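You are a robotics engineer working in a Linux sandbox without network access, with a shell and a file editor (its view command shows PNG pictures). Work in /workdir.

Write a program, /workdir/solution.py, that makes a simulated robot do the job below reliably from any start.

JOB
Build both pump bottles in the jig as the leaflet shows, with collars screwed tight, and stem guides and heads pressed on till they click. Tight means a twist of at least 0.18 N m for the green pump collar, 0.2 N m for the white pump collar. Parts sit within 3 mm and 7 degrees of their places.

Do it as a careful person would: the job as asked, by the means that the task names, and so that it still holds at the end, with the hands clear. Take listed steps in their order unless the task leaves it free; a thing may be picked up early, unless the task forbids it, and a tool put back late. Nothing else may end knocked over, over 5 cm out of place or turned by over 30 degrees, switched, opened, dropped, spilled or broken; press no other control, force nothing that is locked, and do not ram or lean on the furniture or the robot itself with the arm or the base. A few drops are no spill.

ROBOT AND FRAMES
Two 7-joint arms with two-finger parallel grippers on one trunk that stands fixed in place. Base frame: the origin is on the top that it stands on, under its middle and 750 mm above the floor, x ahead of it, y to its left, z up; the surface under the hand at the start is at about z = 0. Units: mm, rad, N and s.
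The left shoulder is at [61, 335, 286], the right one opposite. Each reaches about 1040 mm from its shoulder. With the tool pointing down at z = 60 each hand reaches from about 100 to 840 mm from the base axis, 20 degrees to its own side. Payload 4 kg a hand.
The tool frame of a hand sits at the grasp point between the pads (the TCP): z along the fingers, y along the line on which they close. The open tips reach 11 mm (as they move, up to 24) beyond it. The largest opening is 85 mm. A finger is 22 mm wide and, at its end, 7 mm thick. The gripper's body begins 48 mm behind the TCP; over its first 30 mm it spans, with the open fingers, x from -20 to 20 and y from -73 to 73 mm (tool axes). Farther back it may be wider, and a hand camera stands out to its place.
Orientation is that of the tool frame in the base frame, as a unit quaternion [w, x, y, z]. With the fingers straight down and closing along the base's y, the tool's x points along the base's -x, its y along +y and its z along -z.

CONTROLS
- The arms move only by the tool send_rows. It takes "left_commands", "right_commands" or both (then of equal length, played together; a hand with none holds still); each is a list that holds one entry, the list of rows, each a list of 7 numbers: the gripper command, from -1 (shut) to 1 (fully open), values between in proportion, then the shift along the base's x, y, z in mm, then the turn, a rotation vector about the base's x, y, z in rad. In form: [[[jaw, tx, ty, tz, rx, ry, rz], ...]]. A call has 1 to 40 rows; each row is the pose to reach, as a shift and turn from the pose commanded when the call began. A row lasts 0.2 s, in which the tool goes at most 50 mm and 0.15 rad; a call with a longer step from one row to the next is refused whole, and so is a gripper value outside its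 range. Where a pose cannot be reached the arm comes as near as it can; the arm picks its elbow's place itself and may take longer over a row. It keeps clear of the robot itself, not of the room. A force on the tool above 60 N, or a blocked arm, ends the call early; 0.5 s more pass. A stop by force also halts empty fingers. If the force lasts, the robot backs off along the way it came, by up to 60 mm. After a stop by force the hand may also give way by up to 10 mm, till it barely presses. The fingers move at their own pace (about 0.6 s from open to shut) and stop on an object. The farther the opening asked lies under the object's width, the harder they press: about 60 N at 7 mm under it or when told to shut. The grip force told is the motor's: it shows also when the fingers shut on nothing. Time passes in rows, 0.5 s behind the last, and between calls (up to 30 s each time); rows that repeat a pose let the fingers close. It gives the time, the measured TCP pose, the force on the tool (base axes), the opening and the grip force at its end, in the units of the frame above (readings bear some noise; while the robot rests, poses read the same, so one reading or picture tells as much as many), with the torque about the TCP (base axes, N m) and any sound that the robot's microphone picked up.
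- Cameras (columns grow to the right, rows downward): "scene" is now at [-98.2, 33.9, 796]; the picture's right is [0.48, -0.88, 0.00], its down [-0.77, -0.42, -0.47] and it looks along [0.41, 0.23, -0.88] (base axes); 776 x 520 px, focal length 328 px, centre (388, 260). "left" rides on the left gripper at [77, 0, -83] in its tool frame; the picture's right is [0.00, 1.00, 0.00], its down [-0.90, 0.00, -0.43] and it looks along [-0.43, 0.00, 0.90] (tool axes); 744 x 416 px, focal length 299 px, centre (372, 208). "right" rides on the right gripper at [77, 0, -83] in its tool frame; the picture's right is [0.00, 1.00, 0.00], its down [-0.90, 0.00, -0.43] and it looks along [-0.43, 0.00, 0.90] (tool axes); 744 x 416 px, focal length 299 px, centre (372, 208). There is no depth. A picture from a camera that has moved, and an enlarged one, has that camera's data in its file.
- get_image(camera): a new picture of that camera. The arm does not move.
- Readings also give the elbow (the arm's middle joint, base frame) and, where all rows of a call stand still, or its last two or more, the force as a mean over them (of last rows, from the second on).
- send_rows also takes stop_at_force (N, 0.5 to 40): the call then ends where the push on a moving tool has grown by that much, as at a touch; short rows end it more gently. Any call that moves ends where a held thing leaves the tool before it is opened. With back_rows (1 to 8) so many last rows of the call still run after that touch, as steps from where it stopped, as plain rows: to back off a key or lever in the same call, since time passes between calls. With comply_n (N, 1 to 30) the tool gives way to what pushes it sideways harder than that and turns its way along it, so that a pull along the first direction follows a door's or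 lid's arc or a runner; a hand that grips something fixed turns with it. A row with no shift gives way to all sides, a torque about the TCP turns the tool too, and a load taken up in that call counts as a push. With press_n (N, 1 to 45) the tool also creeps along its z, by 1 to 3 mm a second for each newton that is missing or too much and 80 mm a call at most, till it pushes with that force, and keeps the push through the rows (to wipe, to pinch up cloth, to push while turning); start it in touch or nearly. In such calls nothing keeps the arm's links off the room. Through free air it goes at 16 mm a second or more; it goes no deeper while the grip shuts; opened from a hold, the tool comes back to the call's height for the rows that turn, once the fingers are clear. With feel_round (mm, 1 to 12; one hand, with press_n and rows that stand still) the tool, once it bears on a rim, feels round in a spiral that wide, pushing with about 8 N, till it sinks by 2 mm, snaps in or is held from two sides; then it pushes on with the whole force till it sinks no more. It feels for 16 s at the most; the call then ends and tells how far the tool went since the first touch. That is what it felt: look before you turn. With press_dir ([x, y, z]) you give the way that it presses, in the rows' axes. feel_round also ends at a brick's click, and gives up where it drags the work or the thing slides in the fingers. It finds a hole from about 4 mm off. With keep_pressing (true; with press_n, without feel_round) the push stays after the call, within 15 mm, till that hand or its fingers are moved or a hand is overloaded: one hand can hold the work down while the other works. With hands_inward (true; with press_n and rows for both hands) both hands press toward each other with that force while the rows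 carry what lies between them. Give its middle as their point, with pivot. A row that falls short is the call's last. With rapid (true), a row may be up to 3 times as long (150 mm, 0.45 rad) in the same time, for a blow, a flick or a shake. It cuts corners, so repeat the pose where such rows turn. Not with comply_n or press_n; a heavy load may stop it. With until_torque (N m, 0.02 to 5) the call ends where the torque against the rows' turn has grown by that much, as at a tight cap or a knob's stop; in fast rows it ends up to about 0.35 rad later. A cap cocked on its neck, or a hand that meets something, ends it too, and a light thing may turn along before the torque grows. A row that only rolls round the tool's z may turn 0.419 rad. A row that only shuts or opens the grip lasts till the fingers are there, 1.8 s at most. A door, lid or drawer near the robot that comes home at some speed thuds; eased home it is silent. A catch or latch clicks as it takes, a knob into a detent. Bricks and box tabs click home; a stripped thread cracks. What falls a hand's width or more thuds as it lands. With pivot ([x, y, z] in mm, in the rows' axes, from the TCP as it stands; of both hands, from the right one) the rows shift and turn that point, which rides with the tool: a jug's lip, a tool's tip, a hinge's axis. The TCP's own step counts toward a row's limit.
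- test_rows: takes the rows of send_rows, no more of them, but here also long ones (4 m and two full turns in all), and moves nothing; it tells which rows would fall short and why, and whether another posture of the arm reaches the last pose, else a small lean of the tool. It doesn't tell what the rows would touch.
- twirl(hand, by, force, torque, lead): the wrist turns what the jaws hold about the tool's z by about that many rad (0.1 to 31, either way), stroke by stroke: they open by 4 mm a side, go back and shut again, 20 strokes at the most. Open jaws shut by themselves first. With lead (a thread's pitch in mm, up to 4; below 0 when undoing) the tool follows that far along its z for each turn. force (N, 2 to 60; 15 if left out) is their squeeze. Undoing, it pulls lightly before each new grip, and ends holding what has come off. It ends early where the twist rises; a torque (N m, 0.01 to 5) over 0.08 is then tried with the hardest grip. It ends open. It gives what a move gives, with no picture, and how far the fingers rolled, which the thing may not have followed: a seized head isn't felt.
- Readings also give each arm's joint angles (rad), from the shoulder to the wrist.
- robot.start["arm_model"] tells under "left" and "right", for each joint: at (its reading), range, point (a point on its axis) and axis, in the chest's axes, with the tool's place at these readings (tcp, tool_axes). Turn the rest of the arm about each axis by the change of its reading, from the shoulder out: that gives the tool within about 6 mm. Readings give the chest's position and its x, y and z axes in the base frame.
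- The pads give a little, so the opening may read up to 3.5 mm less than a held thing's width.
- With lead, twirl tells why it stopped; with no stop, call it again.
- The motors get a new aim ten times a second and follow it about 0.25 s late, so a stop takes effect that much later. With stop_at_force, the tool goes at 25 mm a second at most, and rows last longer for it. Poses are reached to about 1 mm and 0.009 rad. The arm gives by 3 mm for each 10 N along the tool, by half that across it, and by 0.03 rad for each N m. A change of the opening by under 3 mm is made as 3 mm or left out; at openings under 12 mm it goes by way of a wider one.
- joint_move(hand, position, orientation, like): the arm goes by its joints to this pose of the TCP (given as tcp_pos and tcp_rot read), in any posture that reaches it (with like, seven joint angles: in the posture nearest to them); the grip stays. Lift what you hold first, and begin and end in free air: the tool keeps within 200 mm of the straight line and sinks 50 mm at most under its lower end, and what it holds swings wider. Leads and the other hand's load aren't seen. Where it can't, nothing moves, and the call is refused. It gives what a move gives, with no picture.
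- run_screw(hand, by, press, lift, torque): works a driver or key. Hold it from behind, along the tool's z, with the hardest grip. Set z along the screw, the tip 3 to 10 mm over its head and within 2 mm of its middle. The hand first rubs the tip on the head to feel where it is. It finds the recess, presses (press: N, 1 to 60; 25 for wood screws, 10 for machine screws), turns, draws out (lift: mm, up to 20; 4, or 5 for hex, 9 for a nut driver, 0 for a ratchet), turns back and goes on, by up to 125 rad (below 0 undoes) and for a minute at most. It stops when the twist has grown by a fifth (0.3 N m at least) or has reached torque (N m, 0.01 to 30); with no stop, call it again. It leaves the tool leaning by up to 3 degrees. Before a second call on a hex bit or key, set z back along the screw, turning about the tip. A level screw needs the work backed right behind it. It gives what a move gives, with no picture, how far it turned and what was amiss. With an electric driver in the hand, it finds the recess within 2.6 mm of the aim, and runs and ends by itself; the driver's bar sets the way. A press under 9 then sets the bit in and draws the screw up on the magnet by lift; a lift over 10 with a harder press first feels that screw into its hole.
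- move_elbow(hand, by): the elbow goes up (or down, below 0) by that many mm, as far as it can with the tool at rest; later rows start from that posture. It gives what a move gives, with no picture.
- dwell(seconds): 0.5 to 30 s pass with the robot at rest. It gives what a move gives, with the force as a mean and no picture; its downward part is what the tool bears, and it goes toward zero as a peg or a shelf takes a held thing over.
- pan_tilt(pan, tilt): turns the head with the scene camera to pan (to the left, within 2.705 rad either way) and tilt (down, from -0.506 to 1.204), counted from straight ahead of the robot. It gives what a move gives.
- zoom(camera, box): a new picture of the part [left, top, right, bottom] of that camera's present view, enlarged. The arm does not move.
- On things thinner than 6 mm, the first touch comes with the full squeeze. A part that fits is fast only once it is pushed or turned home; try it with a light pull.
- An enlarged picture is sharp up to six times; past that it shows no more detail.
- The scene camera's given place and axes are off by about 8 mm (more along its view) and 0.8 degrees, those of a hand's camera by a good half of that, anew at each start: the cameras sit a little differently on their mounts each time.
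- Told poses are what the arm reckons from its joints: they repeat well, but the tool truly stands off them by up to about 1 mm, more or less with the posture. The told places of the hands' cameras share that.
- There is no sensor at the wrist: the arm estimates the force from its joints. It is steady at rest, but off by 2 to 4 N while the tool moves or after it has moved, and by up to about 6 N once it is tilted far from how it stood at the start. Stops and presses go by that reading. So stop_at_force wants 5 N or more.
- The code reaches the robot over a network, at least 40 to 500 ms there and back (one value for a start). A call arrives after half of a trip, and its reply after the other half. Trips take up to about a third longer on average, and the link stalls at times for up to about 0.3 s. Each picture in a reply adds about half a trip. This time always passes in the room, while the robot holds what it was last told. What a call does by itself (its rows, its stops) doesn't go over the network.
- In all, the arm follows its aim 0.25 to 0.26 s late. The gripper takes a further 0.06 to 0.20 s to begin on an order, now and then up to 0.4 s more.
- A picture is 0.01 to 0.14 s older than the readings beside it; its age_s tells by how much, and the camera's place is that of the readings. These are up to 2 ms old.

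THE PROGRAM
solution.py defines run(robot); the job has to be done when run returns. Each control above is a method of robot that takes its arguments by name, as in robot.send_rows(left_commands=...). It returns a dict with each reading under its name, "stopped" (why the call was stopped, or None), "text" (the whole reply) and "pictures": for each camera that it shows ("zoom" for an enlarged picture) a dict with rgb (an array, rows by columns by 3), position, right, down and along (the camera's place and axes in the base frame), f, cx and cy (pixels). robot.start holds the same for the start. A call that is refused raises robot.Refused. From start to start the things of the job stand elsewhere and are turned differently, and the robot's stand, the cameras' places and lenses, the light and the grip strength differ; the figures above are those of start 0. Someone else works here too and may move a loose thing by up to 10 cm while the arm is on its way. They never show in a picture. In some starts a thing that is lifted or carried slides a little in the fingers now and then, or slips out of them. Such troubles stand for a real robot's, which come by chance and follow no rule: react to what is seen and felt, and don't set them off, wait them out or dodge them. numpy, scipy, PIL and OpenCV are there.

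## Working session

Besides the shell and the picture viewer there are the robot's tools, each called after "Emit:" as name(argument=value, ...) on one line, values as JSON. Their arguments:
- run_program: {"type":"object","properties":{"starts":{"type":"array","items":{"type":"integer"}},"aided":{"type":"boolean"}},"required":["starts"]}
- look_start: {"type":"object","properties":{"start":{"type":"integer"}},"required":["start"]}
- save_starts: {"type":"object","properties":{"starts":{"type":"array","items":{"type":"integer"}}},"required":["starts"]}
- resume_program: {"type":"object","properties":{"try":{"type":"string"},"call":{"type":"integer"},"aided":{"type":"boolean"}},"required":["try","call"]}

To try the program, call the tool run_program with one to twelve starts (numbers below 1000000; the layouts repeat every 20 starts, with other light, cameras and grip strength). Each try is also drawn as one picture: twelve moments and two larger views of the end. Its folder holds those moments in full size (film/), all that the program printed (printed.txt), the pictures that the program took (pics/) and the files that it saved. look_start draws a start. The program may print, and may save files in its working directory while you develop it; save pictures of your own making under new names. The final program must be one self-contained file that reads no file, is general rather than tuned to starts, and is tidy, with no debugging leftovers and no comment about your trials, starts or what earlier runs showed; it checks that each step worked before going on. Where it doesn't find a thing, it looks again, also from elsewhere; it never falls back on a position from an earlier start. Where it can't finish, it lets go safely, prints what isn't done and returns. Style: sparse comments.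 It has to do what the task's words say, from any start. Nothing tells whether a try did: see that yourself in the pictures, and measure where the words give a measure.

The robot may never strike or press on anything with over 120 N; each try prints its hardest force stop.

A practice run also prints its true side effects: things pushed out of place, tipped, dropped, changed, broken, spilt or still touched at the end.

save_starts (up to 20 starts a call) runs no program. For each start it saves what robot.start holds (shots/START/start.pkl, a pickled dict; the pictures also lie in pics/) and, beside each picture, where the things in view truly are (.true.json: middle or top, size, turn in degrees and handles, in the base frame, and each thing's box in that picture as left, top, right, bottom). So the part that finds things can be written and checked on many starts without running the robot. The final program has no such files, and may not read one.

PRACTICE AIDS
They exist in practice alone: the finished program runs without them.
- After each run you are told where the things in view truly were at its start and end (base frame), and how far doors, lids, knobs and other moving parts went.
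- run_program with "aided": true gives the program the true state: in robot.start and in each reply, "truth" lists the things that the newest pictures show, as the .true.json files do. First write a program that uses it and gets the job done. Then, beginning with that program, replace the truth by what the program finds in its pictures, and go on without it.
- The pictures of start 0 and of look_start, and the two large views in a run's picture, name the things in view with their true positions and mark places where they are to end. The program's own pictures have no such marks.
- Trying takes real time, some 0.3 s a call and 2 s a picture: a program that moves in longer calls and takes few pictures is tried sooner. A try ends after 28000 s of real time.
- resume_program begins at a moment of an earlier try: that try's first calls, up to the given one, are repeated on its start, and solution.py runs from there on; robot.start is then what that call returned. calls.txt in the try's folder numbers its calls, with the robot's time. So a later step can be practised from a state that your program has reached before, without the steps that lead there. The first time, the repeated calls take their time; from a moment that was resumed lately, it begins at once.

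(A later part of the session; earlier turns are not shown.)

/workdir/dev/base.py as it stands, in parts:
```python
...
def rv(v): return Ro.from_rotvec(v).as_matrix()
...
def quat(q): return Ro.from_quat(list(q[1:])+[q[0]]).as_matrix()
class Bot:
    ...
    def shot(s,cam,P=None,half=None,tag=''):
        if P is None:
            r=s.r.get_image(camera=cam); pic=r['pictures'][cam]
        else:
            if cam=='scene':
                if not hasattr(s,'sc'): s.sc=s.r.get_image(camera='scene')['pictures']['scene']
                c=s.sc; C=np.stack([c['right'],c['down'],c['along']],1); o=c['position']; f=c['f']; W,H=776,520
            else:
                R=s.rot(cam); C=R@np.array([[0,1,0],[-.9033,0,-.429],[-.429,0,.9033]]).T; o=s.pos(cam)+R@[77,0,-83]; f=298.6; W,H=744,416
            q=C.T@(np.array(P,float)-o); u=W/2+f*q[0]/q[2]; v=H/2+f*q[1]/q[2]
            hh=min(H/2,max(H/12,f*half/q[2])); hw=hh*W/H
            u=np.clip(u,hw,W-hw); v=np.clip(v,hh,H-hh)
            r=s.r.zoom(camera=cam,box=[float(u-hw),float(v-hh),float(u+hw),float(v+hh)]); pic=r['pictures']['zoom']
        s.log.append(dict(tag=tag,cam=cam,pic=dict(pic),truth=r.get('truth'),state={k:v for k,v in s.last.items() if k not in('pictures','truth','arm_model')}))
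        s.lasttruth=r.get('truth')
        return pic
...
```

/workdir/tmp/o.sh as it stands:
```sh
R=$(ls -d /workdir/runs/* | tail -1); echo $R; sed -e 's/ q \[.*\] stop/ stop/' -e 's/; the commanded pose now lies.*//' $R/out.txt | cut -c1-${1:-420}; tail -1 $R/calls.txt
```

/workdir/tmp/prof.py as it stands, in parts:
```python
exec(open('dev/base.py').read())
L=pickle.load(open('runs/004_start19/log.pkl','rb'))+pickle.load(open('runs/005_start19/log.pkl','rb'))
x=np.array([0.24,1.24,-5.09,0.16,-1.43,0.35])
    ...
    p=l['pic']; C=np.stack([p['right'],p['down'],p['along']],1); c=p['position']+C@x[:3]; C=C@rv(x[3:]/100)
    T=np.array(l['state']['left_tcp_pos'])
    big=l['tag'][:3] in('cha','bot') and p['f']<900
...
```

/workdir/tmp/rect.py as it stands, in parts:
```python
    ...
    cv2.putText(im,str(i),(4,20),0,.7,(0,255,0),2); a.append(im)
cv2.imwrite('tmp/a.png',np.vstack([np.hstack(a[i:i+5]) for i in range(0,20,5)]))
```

Emit:
run_program(starts=[19,39,59], aided=true)

```text
start 19: the program ran to its end; ended at 32 s after 19 calls; force stops 0; side effects: none; picture: runs/021_start19/film.png
truly, at the start (base frame, mm): empty blue bottle middle [238.0, 424.0, 67.0], turned -7.0 degrees; pump chamber middle [390.0, 478.0, 78.0], turned -7.0 degrees; valve ball middle [252.0, 85.0, 17.0], turned 0.0 degrees; pump spring middle [325.0, -14.0, 15.0], turned 59.0 degrees; pump piston middle [337.0, 127.0, 27.0], turned 39.0 degrees; empty brown bottle middle [234.0, 508.0, 67.0], turned -25.0 degrees; pump chamber middle [382.0, 408.0, 78.0], turned -7.0 degrees; valve ball middle [252.0, 25.0, 17.0], turned 0.0 degrees; pump spring middle [279.0, 69.0, 21.0], turned -128.0 degrees; pump piston middle [322.0, 58.0, 33.0], turned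 148.0 degrees; green pump collar middle [372.0, 25.0, 15.0], turned 0.0 degrees; green stem guide middle [412.0, 85.0, 12.0], turned 0.0 degrees; green spout head middle [452.0, 37.0, 23.0], turned -90.0 degrees; white pump collar middle [372.0, 85.0, 15.0], turned 0.0 degrees; white stem guide middle [448.0, -23.0, 6.0], turned 114.0 degrees; white spout head middle [452.0, 97.0, 23.0], turned -90.0 degrees
truly, at the end (base frame, mm): empty blue bottle middle [238.0, 424.0, 67.0], turned -7.0 degrees; pump chamber middle [390.0, 478.0, 78.0], turned -7.0 degrees; valve ball middle [252.0, 85.0, 17.0], turned 0.0 degrees; pump spring middle [325.0, -14.0, 15.0], turned 59.0 degrees; pump piston middle [337.0, 127.0, 27.0], turned 39.0 degrees; empty brown bottle middle [234.0, 508.0, 67.0], turned -25.0 degrees; pump chamber middle [382.0, 408.0, 78.0], turned -7.0 degrees; valve ball middle [252.0, 25.0, 17.0], turned 0.0 degrees; pump spring middle [279.0, 69.0, 21.0], turned -128.0 degrees; pump piston middle [322.0, 58.0, 33.0], turned 148.0 degrees; green pump collar middle [372.0, 25.0, 15.0], turned 0.0 degrees; green stem guide middle [412.0, 85.0, 12.0], turned 0.0 degrees; green spout head middle [452.0, 37.0, 23.0], turned -90.0 degrees; white pump collar middle [372.0, 85.0, 15.0], turned 0.0 degrees; white stem guide middle [448.0, -23.0, 6.0], turned 114.0 degrees; white spout head middle [452.0, 97.0, 23.0], turned -90.0 degrees

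start 39: the program ran to its end; ended at 30 s after 19 calls; force stops 0; side effects: none; picture: runs/021_start39/film.png
truly, at the start (base frame, mm): empty blue bottle middle [238.0, 424.0, 67.0], turned -7.0 degrees; pump chamber middle [390.0, 478.0, 78.0], turned -7.0 degrees; valve ball middle [252.0, 85.0, 17.0], turned 0.0 degrees; pump spring middle [325.0, -14.0, 15.0], turned 59.0 degrees; pump piston middle [337.0, 127.0, 27.0], turned 39.0 degrees; empty brown bottle middle [234.0, 508.0, 67.0], turned -25.0 degrees; pump chamber middle [382.0, 408.0, 78.0], turned -7.0 degrees; valve ball middle [252.0, 25.0, 17.0], turned 0.0 degrees; pump spring middle [279.0, 69.0, 21.0], turned -128.0 degrees; pump piston middle [322.0, 58.0, 33.0], turned 148.0 degrees; green pump collar middle [372.0, 25.0, 15.0], turned 0.0 degrees; green stem guide middle [412.0, 85.0, 12.0], turned 0.0 degrees; green spout head middle [452.0, 37.0, 23.0], turned -90.0 degrees; white pump collar middle [372.0, 85.0, 15.0], turned 0.0 degrees; white stem guide middle [448.0, -23.0, 6.0], turned 114.0 degrees; white spout head middle [452.0, 97.0, 23.0], turned -90.0 degrees
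truly, at the end (base frame, mm): empty blue bottle middle [238.0, 424.0, 67.0], turned -7.0 degrees; pump chamber middle [390.0, 478.0, 78.0], turned -7.0 degrees; valve ball middle [252.0, 85.0, 17.0], turned 0.0 degrees; pump spring middle [325.0, -14.0, 15.0], turned 59.0 degrees; pump piston middle [337.0, 127.0, 27.0], turned 39.0 degrees; empty brown bottle middle [234.0, 508.0, 67.0], turned -25.0 degrees; pump chamber middle [382.0, 408.0, 78.0], turned -7.0 degrees; valve ball middle [252.0, 25.0, 17.0], turned 0.0 degrees; pump spring middle [279.0, 69.0, 21.0], turned -128.0 degrees; pump piston middle [322.0, 58.0, 33.0], turned 148.0 degrees; green pump collar middle [372.0, 25.0, 15.0], turned 0.0 degrees; green stem guide middle [412.0, 85.0, 12.0], turned 0.0 degrees; green spout head middle [452.0, 37.0, 23.0], turned -90.0 degrees; white pump collar middle [372.0, 85.0, 15.0], turned 0.0 degrees; white stem guide middle [448.0, -23.0, 6.0], turned 114.0 degrees; white spout head middle [452.0, 97.0, 23.0], turned -90.0 degrees

start 59: the program ran to its end; ended at 27 s after 19 calls; force stops 0; side effects: none; picture: runs/021_start59/film.png
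truly, at the start (base frame, mm): empty blue bottle middle [238.0, 424.0, 67.0], turned -7.0 degrees; pump chamber middle [390.0, 478.0, 78.0], turned -7.0 degrees; valve ball middle [252.0, 85.0, 17.0], turned 0.0 degrees; pump spring middle [325.0, -14.0, 15.0], turned 59.0 degrees; pump piston middle [337.0, 127.0, 27.0], turned 39.0 degrees; empty brown bottle middle [234.0, 508.0, 67.0], turned -25.0 degrees; pump chamber middle [382.0, 408.0, 78.0], turned -7.0 degrees; valve ball middle [252.0, 25.0, 17.0], turned 0.0 degrees; pump spring middle [279.0, 69.0, 21.0], turned -128.0 degrees; pump piston middle [322.0, 58.0, 33.0], turned 148.0 degrees; green pump collar middle [372.0, 25.0, 15.0], turned 0.0 degrees; green stem guide middle [412.0, 85.0, 12.0], turned 0.0 degrees; green spout head middle [452.0, 37.0, 23.0], turned -90.0 degrees; white pump collar middle [372.0, 85.0, 15.0], turned 0.0 degrees; white stem guide middle [448.0, -23.0, 6.0], turned 114.0 degrees; white spout head middle [452.0, 97.0, 23.0], turned -90.0 degrees
truly, at the end (base frame, mm): empty blue bottle middle [238.0, 424.0, 67.0], turned -7.0 degrees; pump chamber middle [390.0, 478.0, 78.0], turned -7.0 degrees; valve ball middle [252.0, 85.0, 17.0], turned 0.0 degrees; pump spring middle [325.0, -14.0, 15.0], turned 59.0 degrees; pump piston middle [337.0, 127.0, 27.0], turned 39.0 degrees; empty brown bottle middle [234.0, 508.0, 67.0], turned -25.0 degrees; pump chamber middle [382.0, 408.0, 78.0], turned -7.0 degrees; valve ball middle [252.0, 25.0, 17.0], turned 0.0 degrees; pump spring middle [279.0, 69.0, 21.0], turned -128.0 degrees; pump piston middle [322.0, 58.0, 33.0], turned 148.0 degrees; green pump collar middle [372.0, 25.0, 15.0], turned 0.0 degrees; green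 stem guide middle [412.0, 85.0, 12.0], turned 0.0 degrees; green spout head middle [452.0, 37.0, 23.0], turned -90.0 degrees; white pump collar middle [372.0, 85.0, 15.0], turned 0.0 degrees; white stem guide middle [448.0, -23.0, 6.0], turned 114.0 degrees; white spout head middle [452.0, 97.0, 23.0], turned -90.0 degrees
```

```bash
cd /workdir; ls runs | tail -3; grep real runs/021*/out.txt; sh tmp/o.sh 400
```

```text
021_start19
021_start39
021_start59
runs/021_start19/out.txt:real 1798428452.1087465 1798428479.8773782
runs/021_start39/out.txt:real 1798428452.3327427 1798428477.4116886
runs/021_start59/out.txt:real 1798428452.8287563 1798428476.5207224
/workdir/runs/021_start59
 right t 4.5 pos [380.1, -50.6, 330.2] par -1.573 [ 1.2  -0.01] F [-1.9, 0.5, -2.3] T [0.11, -0.23, -0.26] gap 85.3 0.0 E [ 183. -339.  688.] stop None
 left t 7.5 pos [379.5, 199.9, 190.1] par -1.571 [-0.  0.] F [0.8, 0.0, -0.3] T [0.15, 0.21, 0.0] gap 85.3 0.1 E [152. 296. 695.] stop None
 left t 16.5 pos [379.9, 200.0, 189.8] par -3.142 [ 0. -0.] F [1.8, 0.1, 0.6] T [0.21, 0.27, -0.08] gap 14.0 0.1 E [154. 299. 695.] stop None
 right t 26.8 pos [250.4, 230.2, 220.4] par -1.496 [ 0. -0.] F [0.3, 0.0, -0.2] T [-0.08, -0.19, -0.1] gap 85.3 0.1 E [156. -64. 597.] stop None
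(280, 347, 200) right hand would fall short: row 1 (row 1: joint 4 at its end (1 is at the shoulder); short by 11.0 mm and 0.0 rad; no clear posture reaches the last pose from here; it does with the tool turned by [0.262, 0.017, 0.0] rad about the base axes)
(280, 347, 165) every row is in reach
(280, 347, 143) every row is in reach
(230, 347, 200) every row is in reach
(230, 347, 230) right hand would fall short: row 1 (row 1: joint 4 at its end (1 is at the shoulder); short by 7.0 mm and 0.0 rad; no clear posture reaches the last pose from here; it does with the tool turned by [0.262, 0.017, 0.0] rad about the base axes)
(280, 297, 290) every row is in reach
real 1798428452.8287563 1798428476.5207224
19 27.1 s test_rows
```

```bash
cd /workdir; cat > tmp/t.py <<'E'
exec(open('dev/base.py').read())
L=pickle.load(open('runs/021_start19/log.pkl','rb')); a=[]
for i,l in enumerate(L):
    pic=l['pic']; st=l['state']; p=np.array(st['left_tcp_pos']); R=quat(st['left_tcp_rot'])
    C=np.stack([pic['right'],pic['down'],pic['along']],1); dc=np.array([.24,1.24,-5.09]); o=np.array(pic['position'])+C@dc; C=rv(C@np.array([.16,-1.43,.35])/100)@C
    s=.4; Z,U=np.meshgrid(np.arange(-220,40,s),np.arange(-100,100,s),indexing='ij')
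    P=p+Z[...,None]*R[:,2]+U[...,None]*R[:,1 if i<3 else 0]; q=(P-o)@C
    im=cv2.remap(pic['rgb'][:,:,::-1].copy(),(q[...,0]/q[...,2]*pic['f']+pic['cx']).astype('f4'),(q[...,1]/q[...,2]*pic['f']+pic['cy']).astype('f4'),1)
    im=(255*(im/255.)**.6).astype('u1')
    for z in range(-220,40,20): cv2.line(im,(0,int((z+220)/s)),(500,int((z+220)/s)),(0,255,255) if z==0 else (0,120,0),1); cv2.putText(im,str(z),(0,int((z+220)/s)),0,.4,(0,255,255))
    for u in range(-100,100,20): cv2.line(im,(int((u+100)/s),0),(int((u+100)/s),700),(0,255,255) if u==0 else (0,120,0),1)
    a.append(im)
cv2.imwrite('tmp/a.png',np.hstack(a))
E
python tmp/t.py
```

```text
(no output)
```

View /workdir/tmp/a.png

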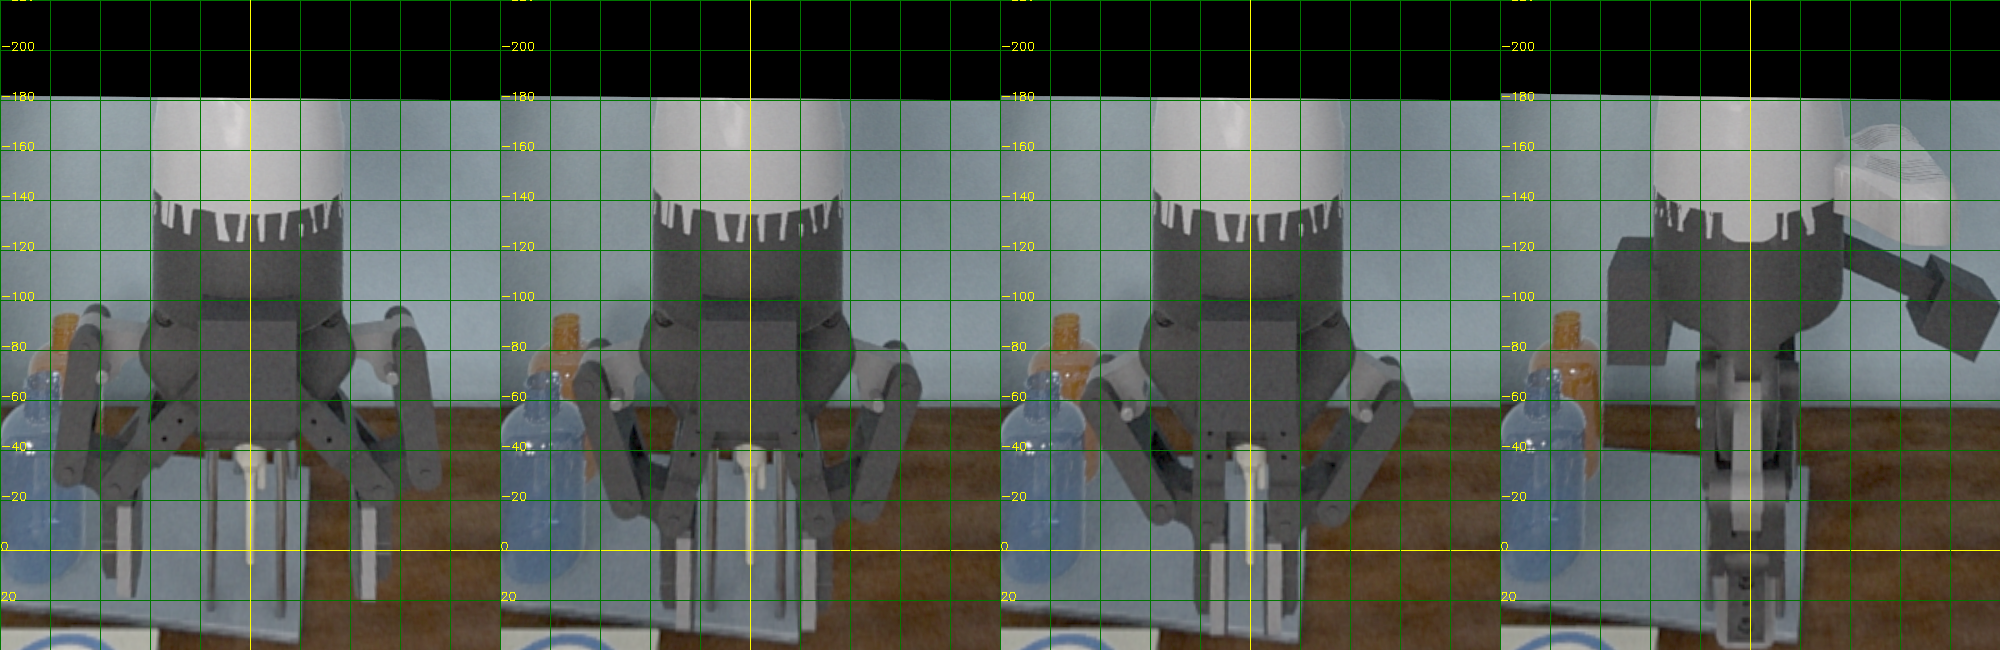

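```bash
cd /workdir
python - <<'E'
import json,glob,pickle
seen={}
for f in sorted(glob.glob('shots/*/pics/*.true.json')):
    d=json.load(open(f)); d=d if isinstance(d,list) else d.get('things',d)
    for t in d:
        if any(k in t['name'] for k in('leaflet','board','jig')): print(f.split('/')[1],t['name'],t.get('centre'),t.get('size'),t.get('yaw'))
for r in glob.glob('runs/0*/log.pkl'):
    for l in pickle.load(open(r,'rb')):
        for t in l['truth'] or []: seen[t['name']]=(t.get('centre'),t.get('size'),t.get('yaw'))
for k,v in seen.items(): print(k,v)
L=pickle.load(open('runs/003_start19/log.pkl','rb')); print([(i,l['tag'],l['cam']) for i,l in enumerate(L)])
E
cat tmp/cal.py
```

```text
12 pump leaflet [539.0, 121.0, 133.0] [420.0, 193.0, 265.0] -76.0
12 pump parts board [252.0, 60.0, 10.0] [124.0, 244.0, 19.0] -90.0
12 pump leaflet [539.0, 121.0, 133.0] [420.0, 193.0, 265.0] -76.0
12 pump parts board [252.0, 60.0, 10.0] [124.0, 244.0, 19.0] -90.0
12 pump leaflet [539.0, 121.0, 133.0] [420.0, 193.0, 265.0] -76.0
12 pump parts board [252.0, 60.0, 10.0] [124.0, 244.0, 19.0] -90.0
18 pump parts board [347.0, 74.0, 10.0] [124.0, 244.0, 19.0] -86.0
18 pump parts board [347.0, 74.0, 10.0] [124.0, 244.0, 19.0] -86.0
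18 pump parts board [347.0, 74.0, 10.0] [124.0, 244.0, 19.0] -86.0
5 pump leaflet [571.0, -2.0, 133.0] [420.0, 193.0, 265.0] -99.0
5 pump leaflet [571.0, -2.0, 133.0] [420.0, 193.0, 265.0] -99.0
5 pump leaflet [571.0, -2.0, 133.0] [420.0, 193.0, 265.0] -99.0
7 chamber board [296.0, 451.0, 64.0] [150.0, 220.0, 128.0] -96.0
7 chamber board [296.0, 451.0, 64.0] [150.0, 220.0, 128.0] -96.0
7 chamber board [296.0, 451.0, 64.0] [150.0, 220.0, 128.0] -96.0
empty blue bottle ([278.0, 296.0, 69.0], [58.0, 58.0, 122.0], -82.0)
pump chamber ([278.0, 296.0, 79.0], [24.0, 24.0, 126.0], -174.0)
pump spring ([325.0, -14.0, 15.0], [14.0, 13.0, 30.0], 59.0)
pump piston ([278.0, 296.0, 141.0], [16.0, 16.0, 54.0], 66.0)
empty brown bottle ([234.0, 507.0, 67.0], [58.0, 58.0, 122.0], -25.0)
valve ball ([252.0, 25.0, 17.0], [9.0, 9.0, 9.0], 0.0)
green pump collar ([278.0, 296.0, 124.0], [29.0, 29.0, 18.0], 60.0)
green stem guide ([278.0, 296.0, 140.0], [24.0, 24.0, 12.0], -73.0)
green spout head ([278.0, 314.0, 164.0], [49.0, 24.0, 22.0], -93.0)
white pump collar ([371.0, 85.0, 15.0], [29.0, 29.0, 18.0], 0.0)
white stem guide ([448.0, -23.0, 6.0], [24.0, 24.0, 12.0], 114.0)
white spout head ([451.0, 96.0, 23.0], [49.0, 24.0, 22.0], -90.0)
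pump jig ([278.0, 250.0, 16.0], [180.0, 100.0, 32.0], -90.0)
chamber board ([311.0, 453.0, 64.0], [150.0, 220.0, 128.0], -97.0)
pump parts board ([351.0, 60.0, 10.0], [124.0, 244.0, 19.0], -90.0)
green pump head ([776.0, 479.0, 160.0], None, None)
pump leaflet ([667.0, 194.0, 133.0], [420.0, 193.0, 265.0], -89.0)
pump top ([775.0, 476.0, 68.0], [29.0, 29.0, 130.0], -93.0)
sprayer ([395.0, -248.0, 56.0], [22.0, 22.0, 95.0], 40.0)
[(0, 'calL', 'left'), (1, 'calL', 'left'), (2, 'calL', 'left'), (3, 'calL', 'left'), (4, 'calL', 'left'), (5, 'calL', 'left'), (6, 'calL', 'left'), (7, 'calL', 'left'), (8, 'calL', 'left'), (9, 'calL', 'left'), (10, 'calL', 'left'), (11, 'fing', 'left'), (12, 'fing', 'left'), (13, 'fing', 'left'), (14, 'fing', 'left'), (15, 'fing', 'left'), (16, 'calR', 'right'), (17, 'calR', 'right'), (18, 'calR', 'right'), (19, 'calR', 'right'), (20, 'calR', 'right'), (21, 'calR', 'right'), (22, 'calR', 'right'), (23, 'calR', 'right'), (24, 'calR', 'right'), (25, 'calR', 'right'), (26, 'calR', 'right'), (27, 'top', 'right'), (28, 'side', 'right'), (29, 'side', 'right'), (30, 'side', 'right'), (31, 'side', 'right'), (32, 'side', 'right'), (33, 'side', 'right'), (34, 'side', 'right')]
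import pickle,cv2,numpy as np,sys
from scipy.optimize import least_squares
from scipy.spatial.transform import Rotation as Ro
from scipy.ndimage import map_coordinates
np.set_printoptions(precision=2,suppress=True,linewidth=200)
L=pickle.load(open(sys.argv[1],'rb'))
def rv(v): return Ro.from_rotvec(v).as_matrix()
def pose(l,h,x,mode):
    p=l['pic']; s=l['state']
    C=np.stack([p['right'],p['down'],p['along']],1); U,_,W=np.linalg.svd(C); C=U@W; c=p['position']
    if mode=='tcp':
        M=np.array([[0,1,0],[-.9033,0,-.429],[-.429,0,.9033]]).T
        c=np.array(s[h+'_tcp_pos'])+C@M.T@[77,0,-83]
    return c+C@x[:3], C@rv(x[3:6]/100)
def edges(l,c,C,x,w):
    p=l['pic']; im=cv2.GaussianBlur(p['rgb'].astype('f4'),(0,0),1)
    b=(im[...,2]-im[...,0])/(im.sum(2)+20); out=[]
    th=np.linspace(0,2*np.pi,120,endpoint=False); s=np.linspace(-w,w,81)
    for k in range(2):
        r=x[11]+s
        X=np.stack([x[6+2*k]+np.cos(th)[:,None]*r,x[7+2*k]+np.sin(th)[:,None]*r,x[10]+0*th[:,None]*r],-1)
        q=(X-c)@C; Q=q[...,:2]/q[...,2:]*p['f']+[p['cx']-.5,p['cy']-.5]
        pr=np.stack([map_coordinates(im[...,j],[Q[...,1],Q[...,0]],order=1,mode='nearest') for j in range(3)],-1)
        d=np.array([1,.6,0]) if k==0 else np.array([0,.6,1])
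        g=np.gradient(cv2.GaussianBlur(pr@d,(0,1),sigmaX=.25/(s[1]-s[0])),axis=1)
        bb=(pr[...,2]-pr[...,0])/(pr.sum(2)+20)
        i=g.argmax(1); i=np.clip(i,1,79); a=np.arange(120)
        dl=.5*(g[a,i-1]-g[a,i+1])/(g[a,i-1]-2*g[a,i]+g[a,i+1]-1e-9)
        E=Q[a,i]+(Q[a,i+1]-Q[a,i])*dl[:,None]
        ok=(E[:,0]>6)&(E[:,0]<738)&(E[:,1]>6)&(E[:,1]<410)&(g[a,i]>.6*np.median(g[a,i]))&(abs(dl)<1)
        out.append(E[ok]+.5)
    return out
for tag,h,x0 in(('calL','left',[-1,4,2.6,0,.6,.7]),('calR','right',[0,1,-2.6,.3,-1.2,0])):
  V=[l for l in L if l['tag']==tag]
  x=np.array(x0+[278,296.5,278,203,32,39.5,0.])
  for mode,w in [('cam',4),('cam',2),('cam',1.5),('cam+f',0),('tcp',0),('cam+k',0)]:
    if w: D=[(l,edges(l,*pose(l,h,x,'cam'),x,w)) for l in V]
    def res(x,per=False):
        o=[]
        for l,rp in D:
            p=l['pic']; c,C=pose(l,h,x,mode)
            f=p['f']*(1+(x[12] if mode=='cam+f' else 0)/100)
            oo=[]
            for k in range(2):
                n=(rp[k]-[p['cx'],p['cy']])/f
                if mode=='cam+k': n=n*(1+x[12]/100*(n*n).sum(1))[:,None]
                d=np.c_[n,np.ones(len(rp[k]))]@C.T
                X=c+d*((x[10]-c[2])/d[:,2])[:,None]
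                oo.append(np.linalg.norm(X[:,:2]-x[6+2*k:8+2*k],axis=1)-x[11])
            o.append(np.concatenate(oo))
        return o if per else np.concatenate(o)
    r=least_squares(res,x,loss='soft_l1',f_scale=.3)
    if w: x=r.x
    print(tag,mode,r.x,'rms',np.array([np.sqrt(np.mean(o**2)) for o in res(r.x,True)]))
```

```bash
cd /workdir; cat > tmp/t.py <<'E'
exec(open('dev/base.py').read())
L=pickle.load(open('runs/003_start19/log.pkl','rb')); M=pickle.load(open('runs/004_start19/log.pkl','rb'))
def rect(l,x0,x1,y0,y1,z,s,cal):
    pic=l['pic']; C=np.stack([pic['right'],pic['down'],pic['along']],1); o=np.array(pic['position'])+C@cal[:3]; C=C@rv(np.array(cal[3:])/100)
    X,Y=np.meshgrid(np.arange(x1,x0,-s),np.arange(y1,y0,-s),indexing='ij'); q=(np.stack([X,Y,0*X+z],-1)-o)@C
    im=cv2.remap(pic['rgb'][:,:,::-1].copy(),(q[...,0]/q[...,2]*pic['f']+pic['cx']-.5).astype('f4'),(q[...,1]/q[...,2]*pic['f']+pic['cy']-.5).astype('f4'),1)
    for x in range(x0//20*20,x1,20): r=int((x1-x)/s); cv2.line(im,(0,r),(12,r),(0,255,255),1); cv2.putText(im,str(x),(14,r+4),0,.4,(0,255,255))
    for y in range(y0//20*20,y1,20): r=int((y1-y)/s); cv2.line(im,(r,0),(r,12),(0,255,255),1); cv2.putText(im,str(y),(r-10,24),0,.4,(0,255,255))
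    return im
cl=np.array([-1.26,4.46,-0.55,-0.1,0.68,0.67]); cr=np.array([0.24,1.24,-5.09,0.16,-1.43,0.35])
a=[rect(L[27],210,490,-40,150,6,.35,cr),rect(M[0],200,480,350,560,128,.35,cl)]
b=np.vstack([cv2.resize(l['pic']['rgb'][:,:,::-1],(476,266)) for l in (L[28],M[0],L[31])]); b=cv2.resize(b,(476,800))
cv2.imwrite('tmp/a.png',np.hstack([x[:800] for x in a]+[b]))
E
python tmp/t.py
```

```text
(no output)
```

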